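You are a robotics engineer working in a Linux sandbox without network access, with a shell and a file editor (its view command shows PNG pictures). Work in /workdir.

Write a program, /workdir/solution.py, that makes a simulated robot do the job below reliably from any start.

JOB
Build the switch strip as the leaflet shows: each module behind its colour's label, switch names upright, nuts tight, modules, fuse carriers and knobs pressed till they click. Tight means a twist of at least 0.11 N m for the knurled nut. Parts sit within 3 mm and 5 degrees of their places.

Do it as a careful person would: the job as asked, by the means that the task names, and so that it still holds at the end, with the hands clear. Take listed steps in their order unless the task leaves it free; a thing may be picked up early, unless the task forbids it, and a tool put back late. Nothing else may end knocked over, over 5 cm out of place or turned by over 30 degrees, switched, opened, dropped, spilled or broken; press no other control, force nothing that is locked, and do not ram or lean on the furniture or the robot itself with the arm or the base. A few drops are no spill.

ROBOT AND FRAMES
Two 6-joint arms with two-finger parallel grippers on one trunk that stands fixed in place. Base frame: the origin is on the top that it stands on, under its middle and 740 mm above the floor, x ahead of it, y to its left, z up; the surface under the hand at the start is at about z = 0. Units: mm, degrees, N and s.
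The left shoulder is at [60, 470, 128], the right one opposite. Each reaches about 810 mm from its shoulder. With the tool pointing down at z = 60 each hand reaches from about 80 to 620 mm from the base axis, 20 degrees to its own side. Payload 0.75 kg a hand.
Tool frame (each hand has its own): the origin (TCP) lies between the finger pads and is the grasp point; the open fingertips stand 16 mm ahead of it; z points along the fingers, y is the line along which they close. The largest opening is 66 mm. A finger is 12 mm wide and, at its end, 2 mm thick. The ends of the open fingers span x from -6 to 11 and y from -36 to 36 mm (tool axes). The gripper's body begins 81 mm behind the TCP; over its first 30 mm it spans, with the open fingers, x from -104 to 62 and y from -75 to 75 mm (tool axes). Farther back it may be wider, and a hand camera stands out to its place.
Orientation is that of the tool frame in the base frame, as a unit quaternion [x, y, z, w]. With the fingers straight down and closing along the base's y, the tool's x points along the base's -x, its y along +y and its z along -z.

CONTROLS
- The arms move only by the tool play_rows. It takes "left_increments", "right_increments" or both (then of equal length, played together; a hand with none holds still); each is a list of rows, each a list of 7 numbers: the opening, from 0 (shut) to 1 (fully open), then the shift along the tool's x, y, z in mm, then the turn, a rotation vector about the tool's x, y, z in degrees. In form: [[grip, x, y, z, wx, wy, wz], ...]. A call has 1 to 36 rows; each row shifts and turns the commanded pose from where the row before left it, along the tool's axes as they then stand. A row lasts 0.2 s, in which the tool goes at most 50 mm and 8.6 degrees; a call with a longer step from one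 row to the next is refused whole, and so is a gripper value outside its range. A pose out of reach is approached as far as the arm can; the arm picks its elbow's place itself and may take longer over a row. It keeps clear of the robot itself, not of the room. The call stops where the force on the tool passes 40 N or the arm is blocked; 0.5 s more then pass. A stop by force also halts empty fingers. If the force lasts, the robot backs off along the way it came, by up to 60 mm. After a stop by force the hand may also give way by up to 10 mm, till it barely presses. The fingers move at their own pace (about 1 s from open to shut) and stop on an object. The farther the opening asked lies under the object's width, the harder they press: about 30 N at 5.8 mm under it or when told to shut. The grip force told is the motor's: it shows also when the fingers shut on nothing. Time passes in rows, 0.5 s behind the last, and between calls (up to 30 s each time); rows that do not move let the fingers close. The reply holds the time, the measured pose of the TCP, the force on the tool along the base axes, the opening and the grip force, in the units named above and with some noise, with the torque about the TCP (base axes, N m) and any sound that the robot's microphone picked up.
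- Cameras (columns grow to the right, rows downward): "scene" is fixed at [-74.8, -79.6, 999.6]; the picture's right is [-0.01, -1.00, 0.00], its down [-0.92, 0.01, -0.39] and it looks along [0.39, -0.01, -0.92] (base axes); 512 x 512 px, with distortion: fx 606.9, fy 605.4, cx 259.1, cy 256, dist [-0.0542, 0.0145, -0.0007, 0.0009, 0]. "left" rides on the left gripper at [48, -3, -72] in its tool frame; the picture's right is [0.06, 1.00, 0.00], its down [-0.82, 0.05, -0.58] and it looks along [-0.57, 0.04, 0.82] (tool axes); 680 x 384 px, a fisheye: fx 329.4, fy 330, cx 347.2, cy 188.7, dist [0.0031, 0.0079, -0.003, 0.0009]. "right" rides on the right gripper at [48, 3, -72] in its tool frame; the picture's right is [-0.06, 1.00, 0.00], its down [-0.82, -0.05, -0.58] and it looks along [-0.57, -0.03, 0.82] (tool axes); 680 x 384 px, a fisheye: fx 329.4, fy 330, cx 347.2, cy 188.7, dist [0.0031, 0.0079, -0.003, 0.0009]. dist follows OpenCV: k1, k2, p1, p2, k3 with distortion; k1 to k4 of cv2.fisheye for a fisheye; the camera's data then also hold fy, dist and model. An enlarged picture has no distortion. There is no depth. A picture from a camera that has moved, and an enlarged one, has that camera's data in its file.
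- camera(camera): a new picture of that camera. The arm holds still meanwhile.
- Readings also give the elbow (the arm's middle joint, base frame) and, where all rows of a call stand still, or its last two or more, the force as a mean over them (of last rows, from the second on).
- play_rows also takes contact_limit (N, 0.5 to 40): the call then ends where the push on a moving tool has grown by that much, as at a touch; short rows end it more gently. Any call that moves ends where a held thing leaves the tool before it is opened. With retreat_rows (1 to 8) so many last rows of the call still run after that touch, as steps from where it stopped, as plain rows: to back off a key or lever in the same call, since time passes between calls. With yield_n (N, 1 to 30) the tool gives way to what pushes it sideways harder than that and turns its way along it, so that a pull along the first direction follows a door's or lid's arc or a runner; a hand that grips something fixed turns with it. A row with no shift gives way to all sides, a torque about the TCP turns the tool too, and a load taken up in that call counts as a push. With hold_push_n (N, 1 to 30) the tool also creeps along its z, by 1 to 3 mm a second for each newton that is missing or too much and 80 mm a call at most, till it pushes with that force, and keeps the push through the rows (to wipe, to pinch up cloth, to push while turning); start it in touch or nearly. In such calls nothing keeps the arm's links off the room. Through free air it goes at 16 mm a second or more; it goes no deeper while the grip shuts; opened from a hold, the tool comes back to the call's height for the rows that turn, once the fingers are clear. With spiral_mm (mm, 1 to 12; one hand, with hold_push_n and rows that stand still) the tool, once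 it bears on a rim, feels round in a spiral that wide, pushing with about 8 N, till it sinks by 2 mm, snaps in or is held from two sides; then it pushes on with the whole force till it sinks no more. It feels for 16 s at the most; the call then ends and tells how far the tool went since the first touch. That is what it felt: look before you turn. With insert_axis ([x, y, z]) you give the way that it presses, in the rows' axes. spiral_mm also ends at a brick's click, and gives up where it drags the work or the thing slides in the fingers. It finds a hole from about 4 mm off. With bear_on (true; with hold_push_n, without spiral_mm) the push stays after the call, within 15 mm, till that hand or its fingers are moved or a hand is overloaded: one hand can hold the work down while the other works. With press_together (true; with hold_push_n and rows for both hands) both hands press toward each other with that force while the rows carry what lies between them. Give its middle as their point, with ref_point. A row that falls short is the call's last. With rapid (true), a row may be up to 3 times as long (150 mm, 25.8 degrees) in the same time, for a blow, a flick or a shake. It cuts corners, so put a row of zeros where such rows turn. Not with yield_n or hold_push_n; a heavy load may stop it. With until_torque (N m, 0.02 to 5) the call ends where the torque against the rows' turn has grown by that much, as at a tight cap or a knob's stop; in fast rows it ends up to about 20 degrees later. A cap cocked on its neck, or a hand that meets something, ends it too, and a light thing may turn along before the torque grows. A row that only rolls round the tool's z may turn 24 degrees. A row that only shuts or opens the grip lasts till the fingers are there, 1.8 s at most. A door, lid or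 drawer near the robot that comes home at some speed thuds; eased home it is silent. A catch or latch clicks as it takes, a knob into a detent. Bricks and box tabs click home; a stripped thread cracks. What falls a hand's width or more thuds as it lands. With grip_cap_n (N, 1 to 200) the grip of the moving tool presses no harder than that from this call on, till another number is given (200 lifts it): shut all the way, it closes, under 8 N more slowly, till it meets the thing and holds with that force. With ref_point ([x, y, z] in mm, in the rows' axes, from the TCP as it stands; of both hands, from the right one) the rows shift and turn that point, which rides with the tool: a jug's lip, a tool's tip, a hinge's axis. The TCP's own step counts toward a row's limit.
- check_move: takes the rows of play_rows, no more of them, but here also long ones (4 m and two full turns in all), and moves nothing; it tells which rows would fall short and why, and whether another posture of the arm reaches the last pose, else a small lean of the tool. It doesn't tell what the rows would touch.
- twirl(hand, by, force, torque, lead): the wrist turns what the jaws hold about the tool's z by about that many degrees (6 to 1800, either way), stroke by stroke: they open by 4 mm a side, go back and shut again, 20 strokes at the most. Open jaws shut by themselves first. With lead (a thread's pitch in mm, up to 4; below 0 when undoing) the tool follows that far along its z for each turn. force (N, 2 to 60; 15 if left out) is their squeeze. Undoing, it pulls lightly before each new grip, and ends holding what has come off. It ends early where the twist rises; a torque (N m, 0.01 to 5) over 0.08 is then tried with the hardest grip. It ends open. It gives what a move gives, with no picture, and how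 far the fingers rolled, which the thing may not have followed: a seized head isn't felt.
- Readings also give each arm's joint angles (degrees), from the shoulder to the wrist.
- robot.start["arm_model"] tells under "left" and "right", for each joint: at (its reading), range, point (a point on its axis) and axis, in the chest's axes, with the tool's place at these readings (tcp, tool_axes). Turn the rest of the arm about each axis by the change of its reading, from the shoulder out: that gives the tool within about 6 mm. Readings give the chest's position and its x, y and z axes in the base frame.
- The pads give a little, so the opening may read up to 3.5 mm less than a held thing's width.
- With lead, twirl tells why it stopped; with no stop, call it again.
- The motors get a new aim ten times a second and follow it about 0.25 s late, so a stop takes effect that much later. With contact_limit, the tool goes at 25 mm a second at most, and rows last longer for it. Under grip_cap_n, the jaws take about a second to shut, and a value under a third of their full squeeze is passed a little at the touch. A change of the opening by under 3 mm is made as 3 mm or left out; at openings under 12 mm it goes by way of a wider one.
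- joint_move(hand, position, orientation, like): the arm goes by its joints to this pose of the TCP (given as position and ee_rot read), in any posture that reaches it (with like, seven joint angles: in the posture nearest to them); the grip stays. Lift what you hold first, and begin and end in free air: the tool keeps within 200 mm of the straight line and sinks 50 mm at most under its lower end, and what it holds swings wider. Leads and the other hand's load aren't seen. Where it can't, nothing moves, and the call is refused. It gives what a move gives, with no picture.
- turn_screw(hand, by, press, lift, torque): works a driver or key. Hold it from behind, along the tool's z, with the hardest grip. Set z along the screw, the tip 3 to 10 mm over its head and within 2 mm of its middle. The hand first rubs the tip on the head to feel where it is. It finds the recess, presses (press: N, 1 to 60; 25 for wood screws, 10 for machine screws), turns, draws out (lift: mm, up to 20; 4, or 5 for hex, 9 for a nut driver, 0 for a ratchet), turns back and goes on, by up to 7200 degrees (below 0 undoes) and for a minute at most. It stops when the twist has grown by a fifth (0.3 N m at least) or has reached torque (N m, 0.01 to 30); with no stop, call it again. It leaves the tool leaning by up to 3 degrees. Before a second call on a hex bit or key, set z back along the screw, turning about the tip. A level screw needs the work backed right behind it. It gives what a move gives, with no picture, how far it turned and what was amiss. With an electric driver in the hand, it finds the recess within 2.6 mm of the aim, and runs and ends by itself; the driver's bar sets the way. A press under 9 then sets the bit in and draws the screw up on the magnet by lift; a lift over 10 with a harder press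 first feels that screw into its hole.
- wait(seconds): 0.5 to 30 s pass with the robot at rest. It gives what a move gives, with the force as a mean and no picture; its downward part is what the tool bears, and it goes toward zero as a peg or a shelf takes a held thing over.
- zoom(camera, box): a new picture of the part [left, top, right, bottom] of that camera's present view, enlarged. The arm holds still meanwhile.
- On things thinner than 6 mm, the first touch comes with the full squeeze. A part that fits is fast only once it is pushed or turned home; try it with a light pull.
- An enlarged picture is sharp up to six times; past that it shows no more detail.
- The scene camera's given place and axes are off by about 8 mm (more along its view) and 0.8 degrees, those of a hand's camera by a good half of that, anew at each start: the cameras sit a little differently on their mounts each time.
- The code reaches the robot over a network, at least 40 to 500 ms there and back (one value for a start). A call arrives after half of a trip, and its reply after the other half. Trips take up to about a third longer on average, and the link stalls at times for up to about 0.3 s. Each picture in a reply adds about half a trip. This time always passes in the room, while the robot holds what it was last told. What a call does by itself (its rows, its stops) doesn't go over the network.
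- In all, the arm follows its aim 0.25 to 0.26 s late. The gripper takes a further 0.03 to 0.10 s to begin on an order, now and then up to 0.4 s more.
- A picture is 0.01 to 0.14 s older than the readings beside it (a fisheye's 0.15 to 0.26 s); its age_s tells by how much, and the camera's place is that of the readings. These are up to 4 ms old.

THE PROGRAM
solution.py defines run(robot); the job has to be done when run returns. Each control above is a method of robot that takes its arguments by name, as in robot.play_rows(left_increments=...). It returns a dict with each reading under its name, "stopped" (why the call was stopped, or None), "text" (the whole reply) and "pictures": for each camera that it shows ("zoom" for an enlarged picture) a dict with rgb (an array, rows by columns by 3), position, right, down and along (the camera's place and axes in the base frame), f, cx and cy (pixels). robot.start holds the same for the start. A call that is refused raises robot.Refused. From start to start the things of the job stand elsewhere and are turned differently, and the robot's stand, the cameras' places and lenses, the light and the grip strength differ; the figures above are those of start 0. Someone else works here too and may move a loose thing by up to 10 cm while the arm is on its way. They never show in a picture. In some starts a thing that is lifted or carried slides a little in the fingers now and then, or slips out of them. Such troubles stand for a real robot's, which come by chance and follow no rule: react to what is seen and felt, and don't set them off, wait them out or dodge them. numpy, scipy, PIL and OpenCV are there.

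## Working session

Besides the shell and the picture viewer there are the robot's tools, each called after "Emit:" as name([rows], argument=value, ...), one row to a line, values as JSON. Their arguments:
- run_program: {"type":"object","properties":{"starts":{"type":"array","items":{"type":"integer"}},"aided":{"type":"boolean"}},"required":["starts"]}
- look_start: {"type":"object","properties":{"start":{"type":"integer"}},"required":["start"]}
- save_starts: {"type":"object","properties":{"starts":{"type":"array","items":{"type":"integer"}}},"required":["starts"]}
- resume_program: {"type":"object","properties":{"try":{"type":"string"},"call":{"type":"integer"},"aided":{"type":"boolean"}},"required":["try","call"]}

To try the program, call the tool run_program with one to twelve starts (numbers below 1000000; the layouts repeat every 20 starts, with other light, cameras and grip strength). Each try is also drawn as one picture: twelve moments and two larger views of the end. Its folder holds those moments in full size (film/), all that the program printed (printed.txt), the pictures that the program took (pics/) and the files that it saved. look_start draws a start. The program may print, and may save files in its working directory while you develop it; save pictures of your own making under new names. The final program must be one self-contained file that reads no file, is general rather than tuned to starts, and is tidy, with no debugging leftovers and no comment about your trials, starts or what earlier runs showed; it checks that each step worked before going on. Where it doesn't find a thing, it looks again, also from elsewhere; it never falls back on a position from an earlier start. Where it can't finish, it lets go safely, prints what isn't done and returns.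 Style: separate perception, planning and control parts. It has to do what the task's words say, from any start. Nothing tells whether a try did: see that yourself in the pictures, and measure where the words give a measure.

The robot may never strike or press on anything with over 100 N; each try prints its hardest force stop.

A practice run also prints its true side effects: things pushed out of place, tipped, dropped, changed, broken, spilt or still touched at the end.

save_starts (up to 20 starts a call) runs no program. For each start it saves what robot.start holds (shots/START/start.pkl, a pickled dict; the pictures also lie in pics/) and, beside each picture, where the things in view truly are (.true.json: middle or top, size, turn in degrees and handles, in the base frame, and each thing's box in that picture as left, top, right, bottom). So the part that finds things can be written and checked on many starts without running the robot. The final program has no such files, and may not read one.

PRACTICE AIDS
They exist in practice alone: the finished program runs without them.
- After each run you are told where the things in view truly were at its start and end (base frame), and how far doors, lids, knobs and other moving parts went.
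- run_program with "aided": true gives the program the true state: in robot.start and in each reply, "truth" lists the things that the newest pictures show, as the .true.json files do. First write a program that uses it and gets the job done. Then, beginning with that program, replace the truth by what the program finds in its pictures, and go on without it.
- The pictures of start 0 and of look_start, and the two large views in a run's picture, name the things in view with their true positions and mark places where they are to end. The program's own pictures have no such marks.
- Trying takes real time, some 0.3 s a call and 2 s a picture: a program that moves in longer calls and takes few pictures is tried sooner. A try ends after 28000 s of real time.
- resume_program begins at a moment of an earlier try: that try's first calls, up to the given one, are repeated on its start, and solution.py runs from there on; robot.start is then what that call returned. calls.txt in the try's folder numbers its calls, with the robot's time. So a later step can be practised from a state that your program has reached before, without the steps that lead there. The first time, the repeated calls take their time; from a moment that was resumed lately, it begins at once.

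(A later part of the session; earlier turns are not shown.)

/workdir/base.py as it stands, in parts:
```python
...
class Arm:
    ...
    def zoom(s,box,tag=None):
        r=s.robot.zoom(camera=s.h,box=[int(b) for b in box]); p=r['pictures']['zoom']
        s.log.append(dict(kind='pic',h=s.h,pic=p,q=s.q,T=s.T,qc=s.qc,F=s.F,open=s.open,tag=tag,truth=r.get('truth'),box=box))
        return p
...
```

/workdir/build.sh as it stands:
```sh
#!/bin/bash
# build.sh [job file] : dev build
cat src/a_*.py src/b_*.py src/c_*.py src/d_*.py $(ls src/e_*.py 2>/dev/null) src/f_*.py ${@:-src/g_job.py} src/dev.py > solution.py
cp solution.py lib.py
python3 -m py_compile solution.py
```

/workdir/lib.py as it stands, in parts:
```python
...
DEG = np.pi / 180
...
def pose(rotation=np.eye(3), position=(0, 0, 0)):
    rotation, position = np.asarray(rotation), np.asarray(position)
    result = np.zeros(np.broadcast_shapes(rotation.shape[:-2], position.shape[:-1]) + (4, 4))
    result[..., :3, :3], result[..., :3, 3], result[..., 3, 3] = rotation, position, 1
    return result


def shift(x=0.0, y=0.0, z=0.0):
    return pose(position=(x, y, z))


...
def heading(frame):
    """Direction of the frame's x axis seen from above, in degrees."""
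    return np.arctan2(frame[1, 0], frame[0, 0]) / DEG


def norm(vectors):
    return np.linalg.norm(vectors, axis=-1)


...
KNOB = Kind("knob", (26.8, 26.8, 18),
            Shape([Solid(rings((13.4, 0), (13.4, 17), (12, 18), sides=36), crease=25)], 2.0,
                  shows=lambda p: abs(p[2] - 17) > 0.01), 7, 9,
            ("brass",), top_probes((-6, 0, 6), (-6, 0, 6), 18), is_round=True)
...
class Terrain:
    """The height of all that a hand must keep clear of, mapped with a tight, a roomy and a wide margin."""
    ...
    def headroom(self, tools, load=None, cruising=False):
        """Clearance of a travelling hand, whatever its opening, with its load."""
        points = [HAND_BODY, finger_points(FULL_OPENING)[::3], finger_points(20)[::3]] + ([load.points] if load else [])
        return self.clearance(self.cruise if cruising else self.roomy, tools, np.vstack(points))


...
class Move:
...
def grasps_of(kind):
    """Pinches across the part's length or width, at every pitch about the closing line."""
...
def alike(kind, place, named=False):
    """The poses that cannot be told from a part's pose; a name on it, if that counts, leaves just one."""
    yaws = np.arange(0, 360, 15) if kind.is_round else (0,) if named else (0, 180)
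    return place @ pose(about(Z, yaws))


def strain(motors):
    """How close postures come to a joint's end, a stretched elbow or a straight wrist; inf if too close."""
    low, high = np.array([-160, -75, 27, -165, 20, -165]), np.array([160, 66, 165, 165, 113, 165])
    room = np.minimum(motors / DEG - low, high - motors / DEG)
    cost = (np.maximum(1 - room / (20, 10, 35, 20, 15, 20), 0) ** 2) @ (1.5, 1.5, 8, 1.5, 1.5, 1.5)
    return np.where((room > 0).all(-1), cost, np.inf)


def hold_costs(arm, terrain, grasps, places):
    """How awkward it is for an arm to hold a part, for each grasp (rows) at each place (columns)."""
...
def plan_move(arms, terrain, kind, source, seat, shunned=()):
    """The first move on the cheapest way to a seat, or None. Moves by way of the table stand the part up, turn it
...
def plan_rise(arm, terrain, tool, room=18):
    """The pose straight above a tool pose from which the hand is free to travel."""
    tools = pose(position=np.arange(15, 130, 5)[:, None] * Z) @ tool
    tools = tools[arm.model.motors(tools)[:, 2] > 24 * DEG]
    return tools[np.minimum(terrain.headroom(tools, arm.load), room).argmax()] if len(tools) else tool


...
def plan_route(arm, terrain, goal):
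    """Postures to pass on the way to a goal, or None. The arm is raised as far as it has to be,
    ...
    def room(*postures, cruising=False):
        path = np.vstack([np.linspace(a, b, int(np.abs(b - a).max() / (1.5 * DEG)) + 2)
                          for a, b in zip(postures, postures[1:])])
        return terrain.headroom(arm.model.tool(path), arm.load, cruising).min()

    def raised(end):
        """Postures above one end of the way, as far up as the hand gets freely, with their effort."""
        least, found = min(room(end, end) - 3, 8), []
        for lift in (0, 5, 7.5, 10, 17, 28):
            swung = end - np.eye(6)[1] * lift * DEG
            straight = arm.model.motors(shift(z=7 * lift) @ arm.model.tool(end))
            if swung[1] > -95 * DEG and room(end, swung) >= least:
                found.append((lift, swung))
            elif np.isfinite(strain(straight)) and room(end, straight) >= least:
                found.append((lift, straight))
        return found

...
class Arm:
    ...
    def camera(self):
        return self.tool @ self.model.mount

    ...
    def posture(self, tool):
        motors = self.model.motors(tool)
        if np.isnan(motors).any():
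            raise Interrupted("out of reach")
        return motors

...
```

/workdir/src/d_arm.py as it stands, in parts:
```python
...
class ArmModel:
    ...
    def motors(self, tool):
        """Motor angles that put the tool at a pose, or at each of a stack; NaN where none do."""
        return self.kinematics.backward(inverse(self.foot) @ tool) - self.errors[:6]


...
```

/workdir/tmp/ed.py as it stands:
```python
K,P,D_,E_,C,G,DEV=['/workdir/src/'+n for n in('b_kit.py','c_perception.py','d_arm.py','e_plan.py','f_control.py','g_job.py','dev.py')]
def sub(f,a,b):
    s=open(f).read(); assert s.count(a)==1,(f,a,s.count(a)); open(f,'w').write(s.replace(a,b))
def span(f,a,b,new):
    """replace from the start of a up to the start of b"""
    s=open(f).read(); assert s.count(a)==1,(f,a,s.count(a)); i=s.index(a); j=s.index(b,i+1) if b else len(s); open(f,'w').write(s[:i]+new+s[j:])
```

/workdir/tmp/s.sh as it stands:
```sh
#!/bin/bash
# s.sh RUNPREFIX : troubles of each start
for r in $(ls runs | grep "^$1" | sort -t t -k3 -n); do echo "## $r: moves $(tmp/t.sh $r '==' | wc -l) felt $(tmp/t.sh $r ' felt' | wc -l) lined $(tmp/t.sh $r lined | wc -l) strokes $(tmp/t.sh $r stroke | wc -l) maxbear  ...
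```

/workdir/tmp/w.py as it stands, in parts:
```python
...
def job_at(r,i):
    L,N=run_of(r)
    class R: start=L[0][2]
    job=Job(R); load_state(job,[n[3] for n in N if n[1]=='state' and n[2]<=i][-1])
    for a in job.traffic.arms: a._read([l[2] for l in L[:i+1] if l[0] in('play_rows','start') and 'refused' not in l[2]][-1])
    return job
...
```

Emit:
run_program(starts=[101,102,104,105,106,107], aided=false)

```text
start 101: the program ran to its end; ended at 2209 s after 976 calls; force stops 0; side effects: none; picture: runs/045_start101/film.png
truly, at the start (base frame, mm): brass fascia middle [454.0, -6.0, 7.0], turned 88.0 degrees; red switch module middle [443.0, -294.0, 12.0], turned -180.0 degrees; yellow switch module middle [344.0, 149.0, 20.0], turned -112.0 degrees; blue switch module middle [160.0, 182.0, 20.0], turned -109.0 degrees; green switch module middle [284.0, 61.0, 12.0], turned -41.0 degrees; white pilot lamp middle [200.0, -383.0, 12.0], turned -92.0 degrees; orange fuse holder middle [103.0, -179.0, 12.0], turned -99.0 degrees; brown fuse holder middle [318.0, -395.0, 12.0], turned -57.0 degrees; black dimmer module middle [259.0, -317.0, 30.0], turned -101.0 degrees; teal dimmer module middle [268.0, 133.0, 30.0], turned -122.0 degrees; orange fuse carrier middle [324.0, -304.0, 14.0], turned -77.0 degrees; brown fuse carrier middle [190.0, -163.0, 6.0], turned 62.0 degrees; knurled nut middle [257.0, -11.0, 5.0], turned 112.0 degrees; knurled nut middle [272.0, -76.0, 5.0], turned -92.0 degrees; dimmer knob middle [281.0, -143.0, 9.0], turned -66.0 degrees; dimmer knob middle [195.0, -27.0, 9.0], turned -61.0 degrees
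truly, at the end (base frame, mm): brass fascia middle [350.0, -100.0, 37.0], turned -90.0 degrees; red switch module middle [350.0, -16.0, 28.0], turned -90.0 degrees; yellow switch module middle [350.0, -44.0, 28.0], turned -90.0 degrees; blue switch module middle [350.0, -156.0, 29.0], turned -90.0 degrees; green switch module middle [350.0, -184.0, 29.0], turned -91.0 degrees; white pilot lamp middle [350.0, -100.0, 28.0], turned -90.0 degrees; orange fuse holder middle [350.0, -72.0, 26.0], turned -90.0 degrees; brown fuse holder middle [350.0, -128.0, 26.0], turned 90.0 degrees; black dimmer module middle [350.0, 30.0, 38.0], turned 90.0 degrees; teal dimmer module middle [350.0, -230.0, 38.0], turned -90.0 degrees; orange fuse carrier middle [350.0, -72.0, 42.0], turned -90.0 degrees; brown fuse carrier middle [350.0, -128.0, 42.0], turned -90.0 degrees; knurled nut middle [350.0, 30.0, 49.0], turned 142.0 degrees; knurled nut middle [350.0, -230.0, 49.0], turned 62.0 degrees; dimmer knob middle [350.0, -230.0, 66.0], turned -153.0 degrees; dimmer knob middle [350.0, 30.0, 66.0], turned 87.0 degrees
red switch at -84 mm: it is no longer where it was
The switch strip is built.
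cpu 159

start 102: the program ran to its end; ended at 2263 s after 973 calls; force stops 0; side effects: none; picture: runs/045_start102/film.png
truly, at the start (base frame, mm): brass fascia middle [437.0, -5.0, 7.0], turned -99.0 degrees; red switch module middle [389.0, -298.0, 20.0], turned -127.0 degrees; yellow switch module middle [302.0, 136.0, 12.0], turned -5.0 degrees; blue switch module middle [170.0, 167.0, 20.0], turned -59.0 degrees; green switch module middle [231.0, 34.0, 20.0], turned -73.0 degrees; white pilot lamp middle [373.0, -407.0, 12.0], turned 165.0 degrees; orange fuse holder middle [144.0, 94.0, 12.0], turned 67.0 degrees; brown fuse holder middle [155.0, -78.0, 12.0], turned 82.0 degrees; black dimmer module middle [200.0, -350.0, 12.0], turned -41.0 degrees; teal dimmer module middle [432.0, 220.0, 30.0], turned -67.0 degrees; orange fuse carrier middle [309.0, -152.0, 14.0], turned -116.0 degrees; brown fuse carrier middle [233.0, -211.0, 14.0], turned -83.0 degrees; knurled nut middle [300.0, 12.0, 5.0], turned -83.0 degrees; knurled nut middle [296.0, -51.0, 5.0], turned -99.0 degrees; dimmer knob middle [237.0, -144.0, 9.0], turned 79.0 degrees; dimmer knob middle [231.0, -90.0, 9.0], turned -78.0 degrees
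truly, at the end (base frame, mm): brass fascia middle [350.0, -100.0, 37.0], turned 90.0 degrees; red switch module middle [350.0, -16.0, 28.0], turned -90.0 degrees; yellow switch module middle [350.0, -44.0, 28.0], turned -90.0 degrees; blue switch module middle [350.0, -156.0, 29.0], turned -90.0 degrees; green switch module middle [350.0, -184.0, 28.0], turned -90.0 degrees; white pilot lamp middle [350.0, -100.0, 28.0], turned -90.0 degrees; orange fuse holder middle [350.0, -72.0, 26.0], turned 90.0 degrees; brown fuse holder middle [350.0, -128.0, 26.0], turned 90.0 degrees; teal dimmer module middle [350.0, -230.0, 38.0], turned 89.0 degrees; orange fuse carrier middle [350.0, -72.0, 42.0], turned -89.0 degrees; brown fuse carrier middle [350.0, -128.0, 41.0], turned -89.0 degrees; knurled nut middle [350.0, -230.0, 48.0], turned -76.0 degrees; knurled nut middle [350.0, 30.0, 49.0], turned -104.0 degrees; dimmer knob middle [350.0, 30.0, 66.0], turned -134.0 degrees; dimmer knob middle [350.0, -230.0, 66.0], turned -112.0 degrees
yellow switch at -56 mm: it is no longer where it was
The switch strip is built.
cpu 158

start 104: the program ran to its end; ended at 2090 s after 934 calls; force stops 0; side effects: none; picture: runs/045_start104/film.png
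truly, at the start (base frame, mm): brass fascia middle [368.0, -152.0, 7.0], turned -90.0 degrees; red switch module middle [328.0, -454.0, 20.0], turned -116.0 degrees; yellow switch module middle [290.0, 80.0, 20.0], turned -52.0 degrees; blue switch module middle [211.0, 111.0, 20.0], turned -99.0 degrees; green switch module middle [188.0, 9.0, 20.0], turned -102.0 degrees; white pilot lamp middle [81.0, -310.0, 12.0], turned 49.0 degrees; orange fuse holder middle [353.0, 265.0, 12.0], turned 87.0 degrees; brown fuse holder middle [221.0, -426.0, 12.0], turned 9.0 degrees; black dimmer module middle [338.0, -373.0, 30.0], turned -115.0 degrees; teal dimmer module middle [389.0, 163.0, 30.0], turned -74.0 degrees; orange fuse carrier middle [215.0, -335.0, 14.0], turned -66.0 degrees; brown fuse carrier middle [113.0, -154.0, 6.0], turned 82.0 degrees; knurled nut middle [230.0, -44.0, 5.0], turned -68.0 degrees; knurled nut middle [201.0, -196.0, 5.0], turned -97.0 degrees; dimmer knob middle [252.0, -192.0, 9.0], turned -138.0 degrees; dimmer knob middle [163.0, -106.0, 9.0], turned 128.0 degrees
truly, at the end (base frame, mm): brass fascia middle [300.0, -150.0, 37.0], turned -90.0 degrees; red switch module middle [300.0, -66.0, 28.0], turned -90.0 degrees; yellow switch module middle [300.0, -94.0, 29.0], turned -90.0 degrees; blue switch module middle [300.0, -206.0, 28.0], turned -90.0 degrees; green switch module middle [300.0, -234.0, 29.0], turned -90.0 degrees; white pilot lamp middle [300.0, -150.0, 28.0], turned 90.0 degrees; orange fuse holder middle [300.0, -122.0, 26.0], turned -90.0 degrees; brown fuse holder middle [300.0, -178.0, 26.0], turned 90.0 degrees; black dimmer module middle [300.0, -20.0, 38.0], turned -90.0 degrees; teal dimmer module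 middle [300.0, -280.0, 38.0], turned 90.0 degrees; orange fuse carrier middle [300.0, -122.0, 42.0], turned -90.0 degrees; brown fuse carrier middle [300.0, -178.0, 42.0], turned -90.0 degrees; knurled nut middle [300.0, -280.0, 48.0], turned 165.0 degrees; knurled nut middle [300.0, -20.0, 48.0], turned -96.0 degrees; dimmer knob middle [300.0, -20.0, 66.0], turned 147.0 degrees; dimmer knob middle [300.0, -280.0, 66.0], turned 9.0 degrees
yellow switch at -56 mm: stopped in row 3 (left hand): the held thing left the tool; the commanded pose is now the measured one
teal dimmer at +130 mm: stopped in row 8 (right hand): the held thing left the tool; the commanded pose is now the measured one
The switch strip is built.
cpu 166

start 105: the program ran to its end; ended at 2185 s after 935 calls; force stops 0; side effects: none; picture: runs/045_start105/film.png
truly, at the start (base frame, mm): brass fascia middle [375.0, -146.0, 7.0], turned -96.0 degrees; red switch module middle [291.0, -409.0, 20.0], turned -98.0 degrees; yellow switch module middle [281.0, 106.0, 12.0], turned -5.0 degrees; blue switch module middle [200.0, 170.0, 20.0], turned -65.0 degrees; green switch module middle [109.0, -86.0, 12.0], turned -21.0 degrees; white pilot lamp middle [387.0, -426.0, 12.0], turned -121.0 degrees; orange fuse holder middle [96.0, 56.0, 12.0], turned 57.0 degrees; brown fuse holder middle [144.0, -253.0, 12.0], turned 78.0 degrees; black dimmer module middle [218.0, -480.0, 12.0], turned 132.0 degrees; teal dimmer module middle [283.0, 187.0, 12.0], turned 143.0 degrees; orange fuse carrier middle [121.0, -198.0, 6.0], turned 96.0 degrees; brown fuse carrier middle [259.0, -254.0, 14.0], turned -65.0 degrees; knurled nut middle [160.0, -145.0, 5.0], turned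 -114.0 degrees; knurled nut middle [219.0, -99.0, 5.0], turned -78.0 degrees; dimmer knob middle [257.0, -201.0, 9.0], turned -97.0 degrees; dimmer knob middle [181.0, -36.0, 9.0], turned -113.0 degrees
truly, at the end (base frame, mm): brass fascia middle [300.0, -150.0, 37.0], turned -90.0 degrees; red switch module middle [300.0, -66.0, 28.0], turned -90.0 degrees; yellow switch module middle [300.0, -94.0, 28.0], turned -90.0 degrees; blue switch module middle [300.0, -206.0, 28.0], turned -90.0 degrees; green switch module middle [300.0, -234.0, 29.0], turned -90.0 degrees; white pilot lamp middle [300.0, -150.0, 28.0], turned 90.0 degrees; orange fuse holder middle [300.0, -122.0, 26.0], turned -90.0 degrees; brown fuse holder middle [300.0, -178.0, 26.0], turned -90.0 degrees; teal dimmer module middle [300.0, -280.0, 38.0], turned -90.0 degrees; orange fuse carrier middle [300.0, -122.0, 42.0], turned -90.0 degrees; brown fuse carrier middle [300.0, -178.0, 42.0], turned -90.0 degrees; knurled nut middle [300.0, -20.0, 49.0], turned -26.0 degrees; knurled nut middle [300.0, -280.0, 49.0], turned 148.0 degrees; dimmer knob middle [300.0, -20.0, 66.0], turned -128.0 degrees; dimmer knob middle [300.0, -280.0, 66.0], turned -143.0 degrees
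brass knob at -130 mm: no free way
The switch strip is built.
cpu 175

start 106: the program ran to its end; ended at 2093 s after 853 calls; force stops 0; side effects: none; picture: runs/045_start106/film.png
truly, at the start (base frame, mm): brass fascia middle [419.0, -285.0, 7.0], turned 96.0 degrees; red switch module middle [250.0, -363.0, 20.0], turned -118.0 degrees; yellow switch module middle [275.0, 205.0, 20.0], turned -100.0 degrees; blue switch module middle [333.0, 294.0, 20.0], turned -99.0 degrees; green switch module middle [184.0, 144.0, 12.0], turned 162.0 degrees; white pilot lamp middle [116.0, -85.0, 12.0], turned 58.0 degrees; orange fuse holder middle [74.0, 105.0, 12.0], turned 135.0 degrees; brown fuse holder middle [318.0, -300.0, 12.0], turned -89.0 degrees; black dimmer module middle [146.0, -278.0, 30.0], turned -57.0 degrees; teal dimmer module middle [390.0, 135.0, 30.0], turned -124.0 degrees; orange fuse carrier middle [226.0, -260.0, 14.0], turned -91.0 degrees; brown fuse carrier middle [179.0, -101.0, 14.0], turned -124.0 degrees; knurled nut middle [237.0, 18.0, 5.0], turned -92.0 degrees; knurled nut middle [185.0, -34.0, 5.0], turned -57.0 degrees; dimmer knob middle [223.0, -110.0, 9.0], turned -92.0 degrees; dimmer knob middle [177.0, 50.0, 9.0], turned -87.0 degrees
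truly, at the end (base frame, mm): brass fascia middle [300.0, -50.0, 37.0], turned -90.0 degrees; red switch module middle [300.0, 34.0, 28.0], turned -91.0 degrees; yellow switch module middle [300.0, 6.0, 28.0], turned -90.0 degrees; blue switch module middle [300.0, -106.0, 28.0], turned -90.0 degrees; green switch module middle [300.0, -134.0, 28.0], turned -90.0 degrees; white pilot lamp middle [300.0, -50.0, 28.0], turned 90.0 degrees; orange fuse holder middle [300.0, -22.0, 26.0], turned -90.0 degrees; brown fuse holder middle [300.0, -78.0, 26.0], turned -90.0 degrees; black dimmer module middle [300.0, 80.0, 38.0], turned 90.0 degrees; teal dimmer module middle [300.0, -180.0, 38.0], turned -90.0 degrees; orange fuse carrier middle [300.0, -22.0, 42.0], turned -89.0 degrees; brown fuse carrier middle [300.0, -78.0, 42.0], turned -90.0 degrees; knurled nut middle [300.0, 80.0, 49.0], turned -169.0 degrees; knurled nut middle [300.0, -180.0, 48.0], turned 60.0 degrees; dimmer knob middle [300.0, -180.0, 66.0], turned 132.0 degrees; dimmer knob middle [300.0, 80.0, 66.0], turned -104.0 degrees
The switch strip is built.
cpu 129

start 107: the program ran to its end; ended at 1889 s after 837 calls; force stops 0; side effects: none; picture: runs/045_start107/film.png
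truly, at the start (base frame, mm): brass fascia middle [404.0, 88.0, 7.0], turned -89.0 degrees; red switch module middle [381.0, -456.0, 20.0], turned -61.0 degrees; yellow switch module middle [310.0, 87.0, 20.0], turned -99.0 degrees; blue switch module middle [176.0, 77.0, 20.0], turned -127.0 degrees; green switch module middle [152.0, -65.0, 20.0], turned -87.0 degrees; white pilot lamp middle [309.0, -484.0, 12.0], turned 97.0 degrees; orange fuse holder middle [246.0, 85.0, 12.0], turned 127.0 degrees; brown fuse holder middle [431.0, -217.0, 12.0], turned -141.0 degrees; black dimmer module middle [147.0, -329.0, 30.0], turned -114.0 degrees; teal dimmer module middle [307.0, 164.0, 12.0], turned -22.0 degrees; orange fuse carrier middle [162.0, -251.0, 6.0], turned 83.0 degrees; brown fuse carrier middle [252.0, -244.0, 14.0], turned -116.0 degrees; knurled nut middle [194.0, -174.0, 5.0], turned -102.0 degrees; knurled nut middle [212.0, -92.0, 5.0], turned -100.0 degrees; dimmer knob middle [254.0, -194.0, 9.0], turned -117.0 degrees; dimmer knob middle [155.0, -120.0, 9.0], turned -115.0 degrees
truly, at the end (base frame, mm): brass fascia middle [300.0, -150.0, 37.0], turned 90.0 degrees; red switch module middle [300.0, -66.0, 28.0], turned -90.0 degrees; yellow switch module middle [300.0, -94.0, 28.0], turned -90.0 degrees; blue switch module middle [300.0, -206.0, 28.0], turned -90.0 degrees; green switch module middle [300.0, -234.0, 28.0], turned -90.0 degrees; white pilot lamp middle [300.0, -150.0, 28.0], turned 90.0 degrees; orange fuse holder middle [300.0, -122.0, 26.0], turned -90.0 degrees; brown fuse holder middle [300.0, -178.0, 26.0], turned -90.0 degrees; black dimmer module middle [300.0, -20.0, 38.0], turned -90.0 degrees; teal dimmer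 module middle [300.0, -280.0, 38.0], turned 90.0 degrees; orange fuse carrier middle [300.0, -122.0, 42.0], turned -90.0 degrees; brown fuse carrier middle [300.0, -178.0, 41.0], turned -91.0 degrees; knurled nut middle [300.0, -280.0, 48.0], turned 76.0 degrees; knurled nut middle [300.0, -20.0, 49.0], turned 93.0 degrees; dimmer knob middle [300.0, -20.0, 66.0], turned -11.0 degrees; dimmer knob middle [300.0, -280.0, 66.0], turned -82.0 degrees
The switch strip is built.
cpu 122
```

```bash
cd /workdir; tmp/s.sh 045; cat tmp/t.sh; grep -n -B14 -A16 'no free way' runs/045_start105/text.txt | cut -c1-200
```

```text
## 045_start101: moves 31 felt 14 lined 16 strokes 18 maxbear bear15 
  56 !!!! red switch at -84 mm it is no longer where it was
 336 search white pilot lamp at +0 mm
 388 search orange fuse holder at -28 mm
## 045_start102: moves 32 felt 15 lined 16 strokes 18 maxbear bear15 
 111 !!!! yellow switch at -56 mm it is no longer where it was
 114 search yellow switch at -56 mm
 624 search orange fuse carrier at -28 mm
## 045_start104: moves 30 felt 14 lined 16 strokes 18 maxbear bear19 
  53 search red switch at -84 mm
 109 !!!! yellow switch at -56 mm the held thing left the tool; the commanded pose is now the measured one
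 475 !!!! teal dimmer at +130 mm the held thing left the tool; the commanded pose is now the measured one
 481 search teal dimmer at +130 mm
## 045_start105: moves 32 felt 15 lined 16 strokes 18 maxbear bear19 
 875 !!!! brass knob at -130 mm no free way
## 045_start106: moves 24 felt 16 lined 16 strokes 20 maxbear bear15 
 539 search brown fuse carrier at +28 mm
## 045_start107: moves 26 felt 14 lined 16 strokes 18 maxbear bear19 
#!/bin/bash
# t.sh RUN [grep pattern] 
r=${1:-$(ls runs | tail -1)}
sed 's/stopped in row [0-9]* ([a-z]* hand): //; s/the [a-z]* tool went since the first touch//; s/, or is held from two sides; the com//' runs/$r/text.txt | grep -E "${2:-.}" | cut -c1-${3:-200}
245- 838 grip r [-0.4  0.2 -4.7  0.   0.1  0. ] [0.08, -0.03, -0.13] F [ 1.3  0.3 -1.5] op 21.4  
246- 839 stroke r [-0.2 -0.2 -4.5] 288 [-0.08, -0.07, 0.14] [] F [ 4.6  1.5 -2.2] op 21.4  
247- 845 grip r [-1.1  0.2 -4.3 -0.  -0.3 -0.5] [0.02, 0.09, -0.03] F [-4.4 -2.4 -0.7] op 21.8  
248- 846 stroke r [-0.3  0.5 -3.6] 289 [-0.03, -0.3, 0.23] [] F [-3.9 -3.3  0.5] op 21.8  
249- 854 grip r [-1.5 -0.4 -2.6 -0.2  0.2 -1.1] [0.13, -0.04, 0.1] F [ 3.9  3.5 -0.7] op 21.4  
250- 855 stroke r [-0.8  1.3 -2.3] 289 [0.09, -0.06, 0.06] [] F [ 3.2  1.  -1. ] op 21.4  
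251- 860 grip r [-0.8  0.1 -2.9  0.1 -0.1 -0.2] [0.06, -0.15, -0.18] F [-4.5 -4.8 -0.3] op 21.4  
252- 861 stroke r [-0.2  0.3 -2.1] 289 [0.01, -0.25, 0.2] [] F [-3.1 -4.4  1.2] op 21.4  
253- 866 grip r [-1.1 -0.1 -2.3 -0.1  0.2 -0.6] [0.12, 0.01, -0.15] F [ 5.4  3.9 -0.4] op 21.8  
254- 867 stroke r [-1.4 -0.8 -1.9] 220 [0.06, 0.08, -0.37] [] F [ 1.5  2.3 -0.3] op 21.1 stopped in row 28 (right hand): the torque grew by the amount asked; the commanded pose is 
255- 872 grip r [-2.6 -0.1 -1.8 -0.   0.3 -0.4] [0.26, -0.03, 0.1] F [ 5.1  2.4 -0.6] op 21.8  
256- 873 stroke r [-4.3 -1.2 -1.5] 16 [-0.04, 0.18, -0.31] [] F [ 1.3  2.9 -0.3] op 21.4 stopped in row 8 (right hand): the torque grew by the amount asked; the commanded pose is  
257- 875 checkpoint
258- 875 == brass knob at -130 mm stage 3.2 r [ 257.3 -201.3    8.9] [ 232.3 -201.3    0. ] pitch 15 F [ 0.5 -0.3 -5.6] op 31.4  
259: 875 !!!! brass knob at -130 mm no free way
260- 876 checkpoint
261- 878 == brass knob at -130 mm fit 1.0 r [ 257.5 -201.2    9. ] [301.2 -20.7  57. ] pitch 0 F [ 4.   6.1 -0.2] op 66.0  
262- 880 relocate 0.96 [ 0.1  0.2 -0.1 -0.  -0.  -1.2] {'brass': 56}
263- 884 shut r [ 1.3 -1.1 -0.9  0.2  0.1  0.3] F [-2.2 -3.9  1.8] op 25.7  
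264- 887 held 0.91 [-1.5  0.1 -1.5  0.2  0.5 -0.1]
265- 889 lined r [ 0.4  0.3 12.5 -0.2 -0.3  0.1] F [ 4.7  9.8 -1.8] op 25.7  
266- 890 touch r [ 0.5  0.3  8.7  0.3 -0.  -0. ] F [ 6.  12.7  0.3] op 25.7  
267- 891 felt r [-0.2  0.4  0.7  1.5  0.2  0.1] F [0.2 1.6 1.6] op 25.7 stopped in row 2 (right hand): it sank and bears again, or is held from two sides; the com  the right tool went since the first 
268- 901 tips r [ 0.4  0.1 -1.2  0.4 -0.2  0.2] F [2.6 4.6 8.7] op 11.9  
269- 902 bear11 r [ 0.3  0.1 -1.   0.4  0.   0. ] F [-0.8 -1.6 17.8] op 11.9  
270- 903 bear15 r [ 0.4  0.2  0.2  0.3  0.1 -0. ] F [ 1.6  4.  27.9] op 11.9  snap
271- 905 checkpoint
272- 907 == brass knob at +130 mm fit 0.0 r [181.7 -35.8   8.8] [ 299.4 -280.7   57. ] pitch 0 F [0.7 0.6 2.2] op 66.0  
273- 909 relocate 0.82 [ 0.1  0.  -0.4  0.  -0.  -0.3] {'brass': 52}
274- 914 shut r [-0.   1.  -0.7 -0.2  0.1  0.2] F [ 1.1  1.8 -1.6] op 25.7  
275- 917 held 0.88 [-0.2 -0.1 -0.  -0.2 -0.7  0. ]
```

View /workdir/runs/045_start105/film.png

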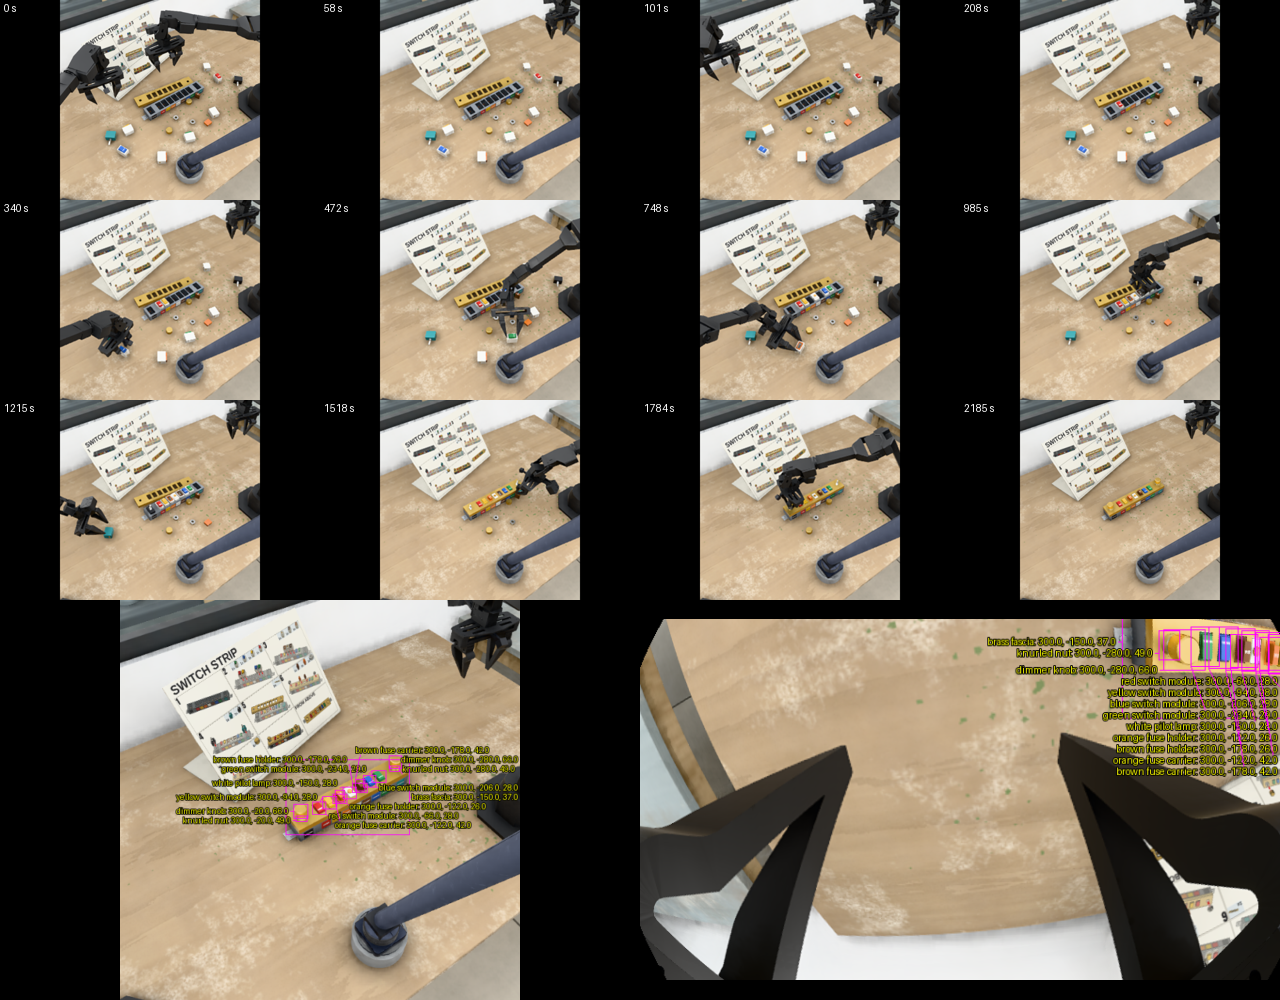

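```bash
cd /workdir && cat tmp/w.py | head -50; cat > tmp/p10.py <<'EOF'
import sys; sys.path[:0]=['/workdir','/workdir/tmp']
from w import *
job=job_at('045_start105',875); w=job.world
seat=[s for s in w.seats if s.kind is KNOB][0]
thing=min(w.things,key=lambda t:norm(t.middle-(257,-201,9)))
move=plan_move(job.traffic.arms,Terrain(w,thing),KNOB,thing.readings[0].pose,w.strip@seat.place)
arm=move.arm; T=Terrain(w)
tool=move.source@move.grasp.tool
high=plan_rise(arm,T,tool)
print(move.cost,move.is_final,arm.motors/DEG,arm.posture(tool)/DEG,arm.posture(high)/DEG,high[:3,3],tool[:3,3])
print(T.headroom(np.array([arm.tool,high])), T.headroom(pose(position=np.arange(15,130,5)[:,None]*Z)@tool))
print(plan_route(arm,T,arm.posture(high)))
EOF
python3 tmp/p10.py
```

```text
from tmp.u import *
import lib
_R={}
def run_of(r):
    if r not in _R: _R[r]=pickle.load(open(f'runs/{r}/log.pkl','rb'))
    return _R[r]
def job_at(r,i):
    L,N=run_of(r)
    class R: start=L[0][2]
    job=Job(R); load_state(job,[n[3] for n in N if n[1]=='state' and n[2]<=i][-1])
    for a in job.traffic.arms: a._read([l[2] for l in L[:i+1] if l[0] in('play_rows','start') and 'refused' not in l[2]][-1])
    return job
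def view_at(r,i,blockers=True):
    L,N=run_of(r); job=job_at(r,i); arm=[a for a in job.traffic.arms if a.side==L[i][1]['camera']][0]
    fingers=[p.placed(arm.tool) for s in(-1,1) for p in finger(s,arm.opening,1.0)]
    return View(picof(r,i),arm.camera,fingers+(job.world.blockers() if blockers else []),arm.white),job,arm
def show(rs): return ' | '.join('%s z%.0f %.2f %s'%(x.kind.name[-7:],x.pose[2,2],x.support,{k:round(v) for k,v in x.scores.items()}) for x in rs)
def truth_at(r,i):
    L,N=run_of(r); return L[i][2].get('truth',[])
3.1521679043430093 False [  39.8   -5.4  120.6   -0.2   64.3 -124.5] [  63.     4.6  129.   -20.1   40.8 -105.3] [  63.     0.5  126.9  -18.    46.7 -108.3] [ 249.9 -201.3   53.3] [ 249.9 -201.3   23.3]
[22.5 19.7] [  4.7   9.7  14.7  19.7  24.7  29.7  34.7  39.7  44.7  49.7  54.7  59.7  64.7  69.7  74.7  79.7  84.7  89.7  94.7  99.7 104.7 109.7 114.7]
None
```

```bash
cd /workdir && cat >> tmp/p10.py <<'EOF'
print('leaflet',w.leaflet[:3,3],heading(w.leaflet),'tool',arm.tool[:3,3],heading(arm.tool),heading(high))
for end in (arm.motors,arm.posture(high)):
    for lift in (0,5,7.5,10,17,28):
        sw=end-np.eye(6)[1]*lift*DEG; st=arm.model.motors(shift(z=7*lift)@arm.model.tool(end))
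        print(lift,[ (T.headroom(arm.model.tool(np.linspace(end,p,12))).min().round(), T.headroom(arm.model.tool(p[None]),cruising=True).round()) for p in (sw,st)], strain(st))
grasps=grasps_of(KNOB)
for a in job.traffic.arms:
    print(hold_costs(a,Terrain(w,thing),[g for g in grasps if g.fits],alike(KNOB,thing.readings[0].pose)[:6]))
EOF
python3 tmp/p10.py | tail -22
```

```text
None
leaflet [ 520.8 -130.7   -0. ] -71.67116354229171 tool [ 295.  -277.8  104.9] -18.265852666283976 0.3408054445500145
0 [(np.float64(22.0), array([22.])), (np.float64(22.0), array([22.]))] 0.0
5 [(np.float64(22.0), array([48.])), (np.float64(22.0), array([57.]))] 0.0
7.5 [(np.float64(22.0), array([61.])), (np.float64(22.0), array([75.]))] 0.0
10 [(np.float64(22.0), array([74.])), (np.float64(22.0), array([92.]))] 0.0
17 [(np.float64(22.0), array([115.])), (np.float64(22.0), array([141.]))] 0.0
28 [(np.float64(22.0), array([177.])), (np.float64(22.0), array([218.]))] 0.12766930665552115
0 [(np.float64(20.0), array([-2.])), (np.float64(20.0), array([-2.]))] 0.0
5 [(np.float64(-0.0), array([24.])), (np.float64(4.0), array([33.]))] 0.0
7.5 [(np.float64(1.0), array([37.])), (np.float64(2.0), array([50.]))] 0.0
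10 [(np.float64(2.0), array([50.])), (np.float64(3.0), array([68.]))] 0.0
17 [(np.float64(5.0), array([88.])), (np.float64(8.0), array([117.]))] 0.0
28 [(np.float64(11.0), array([147.])), (np.float64(14.0), array([194.]))] 0.0
[[inf inf inf inf inf inf]
 [inf inf inf inf inf inf]
 [inf inf inf inf inf inf]
 [inf inf inf inf inf inf]]
[[inf inf inf inf inf inf]
 [inf inf inf inf inf inf]
 [inf inf inf inf inf inf]
 [inf inf inf inf inf inf]]
```

```bash
cd /workdir && cat > tmp/e52.py <<'EOF'
import sys; sys.path.insert(0,'/workdir/tmp')
from ed import *
sub(E_,"elif np.isfinite(strain(straight)) and room(end, straight) >= least:","elif np.isfinite(strain(straight)) and (lift <= 10 or room(end, straight) >= least):")
EOF
python3 tmp/e52.py && ./build.sh && python3 tmp/p10.py | sed -n 3,5p | cut -c1-150; ls pics | head; ls tmp/*.png tmp/*.jpg 2>/dev/null | grep -i -E 'leaf|sheet' ; ls runs/00[1-6]*/ | head -40
```

```text
[array([ 0.7, -0.2,  2.1, -0. ,  1.1, -2.2]), array([ 1.1, -0.1,  2.2, -0.3,  0.9, -1.9]), array([ 1.1,  0. ,  2.2, -0.3,  0.8, -1.9])]
leaflet [ 520.8 -130.7   -0. ] -71.67116354229171 tool [ 295.  -277.8  104.9] -18.265852666283976 0.3408054445500145
0 [(np.float64(22.0), array([22.])), (np.float64(22.0), array([22.]))] 0.0
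runs/002_start1/:
pics

runs/003_start0/:
calls.txt
film.png
printed.txt
solution.py

runs/004_start0/:
calls.txt
film.png
printed.txt
solution.py

runs/004_start6/:
calls.txt
film.png
printed.txt
solution.py

runs/004_start8/:
calls.txt
film.png
printed.txt
solution.py

runs/005_start4/:
calls.txt
film.png
printed.txt
solution.py

runs/006_start0/:
calls.txt
film.png
printed.txt
solution.py

runs/006_start4/:
```

```bash
cd /workdir && ls runs/002_start1/pics | head -30; ls runs/045_start105/pics | head -5; ls runs/045_start105/film; ls tmp | grep -E 'png|jpg' | head -60 | tr '\n' ' '
```

```text
000_scene.png
000_left.json
000_left.png
000_right.json
000_right.png
000_scene.json
00_0s.png
01_58s.png
02_101s.png
03_208s.png
04_340s.png
05_472s.png
06_748s.png
07_985s.png
08_1215s.png
09_1518s.png
10_1784s.png
11_2185s.png
a.png b.png c.png sc0.png sc1.png sc2.png sc3.png 
```

```bash
cd /workdir && cat > solution.py <<'EOF'
import numpy as np, cv2
def run(robot):
    p = robot.camera(camera="scene")["pictures"]["scene"]
    def px(x):
        d = np.array(x, float) - p["position"]
        return np.array([d @ p["right"], d @ p["down"]]) / (d @ p["along"]) * p["f"] + (p["cx"], p["cy"])
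    c = px((580, -110, 135))
    for k, (dx, dy) in enumerate(((-65, 0), (65, 0))):
        b = [int(max(v, 0)) for v in (c[0] + dx - 72, c[1] - 72, c[0] + dx + 72, c[1] + 72)]
        cv2.imwrite(f"leaf{k}.png", robot.zoom(camera="scene", box=b)["pictures"]["zoom"]["rgb"][:, :, ::-1])
    c = px((300, -150, 45))
    cv2.imwrite("strip.png", robot.zoom(camera="scene", box=[int(v) for v in (c[0] - 100, c[1] - 30, c[0] + 100, c[1] + 30)])["pictures"]["zoom"]["rgb"][:, :, ::-1])
EOF
```

```text
(no output)
```

Emit:
resume_program(try="045_start105", call=935)

```text
start 105: the program ran to its end; ended at 2186 s after 4 calls; force stops 0; side effects: none; picture: runs/046_start105/film.png
truly, at the start (base frame, mm): brass fascia middle [375.0, -146.0, 7.0], turned -96.0 degrees; red switch module middle [291.0, -409.0, 20.0], turned -98.0 degrees; yellow switch module middle [281.0, 106.0, 12.0], turned -5.0 degrees; blue switch module middle [200.0, 170.0, 20.0], turned -65.0 degrees; green switch module middle [109.0, -86.0, 12.0], turned -21.0 degrees; white pilot lamp middle [387.0, -426.0, 12.0], turned -121.0 degrees; orange fuse holder middle [96.0, 56.0, 12.0], turned 57.0 degrees; brown fuse holder middle [144.0, -253.0, 12.0], turned 78.0 degrees; black dimmer module middle [218.0, -480.0, 12.0], turned 132.0 degrees; teal dimmer module middle [283.0, 187.0, 12.0], turned 143.0 degrees; orange fuse carrier middle [121.0, -198.0, 6.0], turned 96.0 degrees; brown fuse carrier middle [259.0, -254.0, 14.0], turned -65.0 degrees; knurled nut middle [160.0, -145.0, 5.0], turned -114.0 degrees; knurled nut middle [219.0, -99.0, 5.0], turned -78.0 degrees; dimmer knob middle [257.0, -201.0, 9.0], turned -97.0 degrees; dimmer knob middle [181.0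, -36.0, 9.0], turned -113.0 degrees
truly, at the end (base frame, mm): brass fascia middle [300.0, -150.0, 37.0], turned -90.0 degrees; red switch module middle [300.0, -66.0, 28.0], turned -90.0 degrees; yellow switch module middle [300.0, -94.0, 28.0], turned -90.0 degrees; blue switch module middle [300.0, -206.0, 28.0], turned -90.0 degrees; green switch module middle [300.0, -234.0, 29.0], turned -90.0 degrees; white pilot lamp middle [300.0, -150.0, 28.0], turned 90.0 degrees; orange fuse holder middle [300.0, -122.0, 26.0], turned -90.0 degrees; brown fuse holder middle [300.0, -178.0, 26.0], turned -90.0 degrees; teal dimmer module middle [300.0, -280.0, 38.0], turned -90.0 degrees; orange fuse carrier middle [300.0, -122.0, 42.0], turned -90.0 degrees; brown fuse carrier middle [300.0, -178.0, 42.0], turned -90.0 degrees; knurled nut middle [300.0, -20.0, 49.0], turned -26.0 degrees; knurled nut middle [300.0, -280.0, 49.0], turned 148.0 degrees; dimmer knob middle [300.0, -20.0, 66.0], turned -128.0 degrees; dimmer knob middle [300.0, -280.0, 66.0], turned -143.0 degrees
```

```bash
cd /workdir && ./build.sh && python3 -c "
import cv2,numpy as np
a,b,s=[cv2.imread('runs/046_start105/'+n+'.png') for n in('leaf0','leaf1','strip')]
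print(a.shape,b.shape,s.shape)
h=min(a.shape[0],b.shape[0]); top=np.hstack([a[:h],b[:h]]); top=cv2.resize(top,None,fx=1.4,fy=1.4,interpolation=cv2.INTER_CUBIC)
s=cv2.resize(s,(top.shape[1],int(s.shape[0]*top.shape[1]/s.shape[1])),interpolation=cv2.INTER_CUBIC)
cv2.imwrite('tmp/a.png',np.vstack([top,s]))"
```

```text
(512, 512, 3) (512, 512, 3) (512, 512, 3)
```

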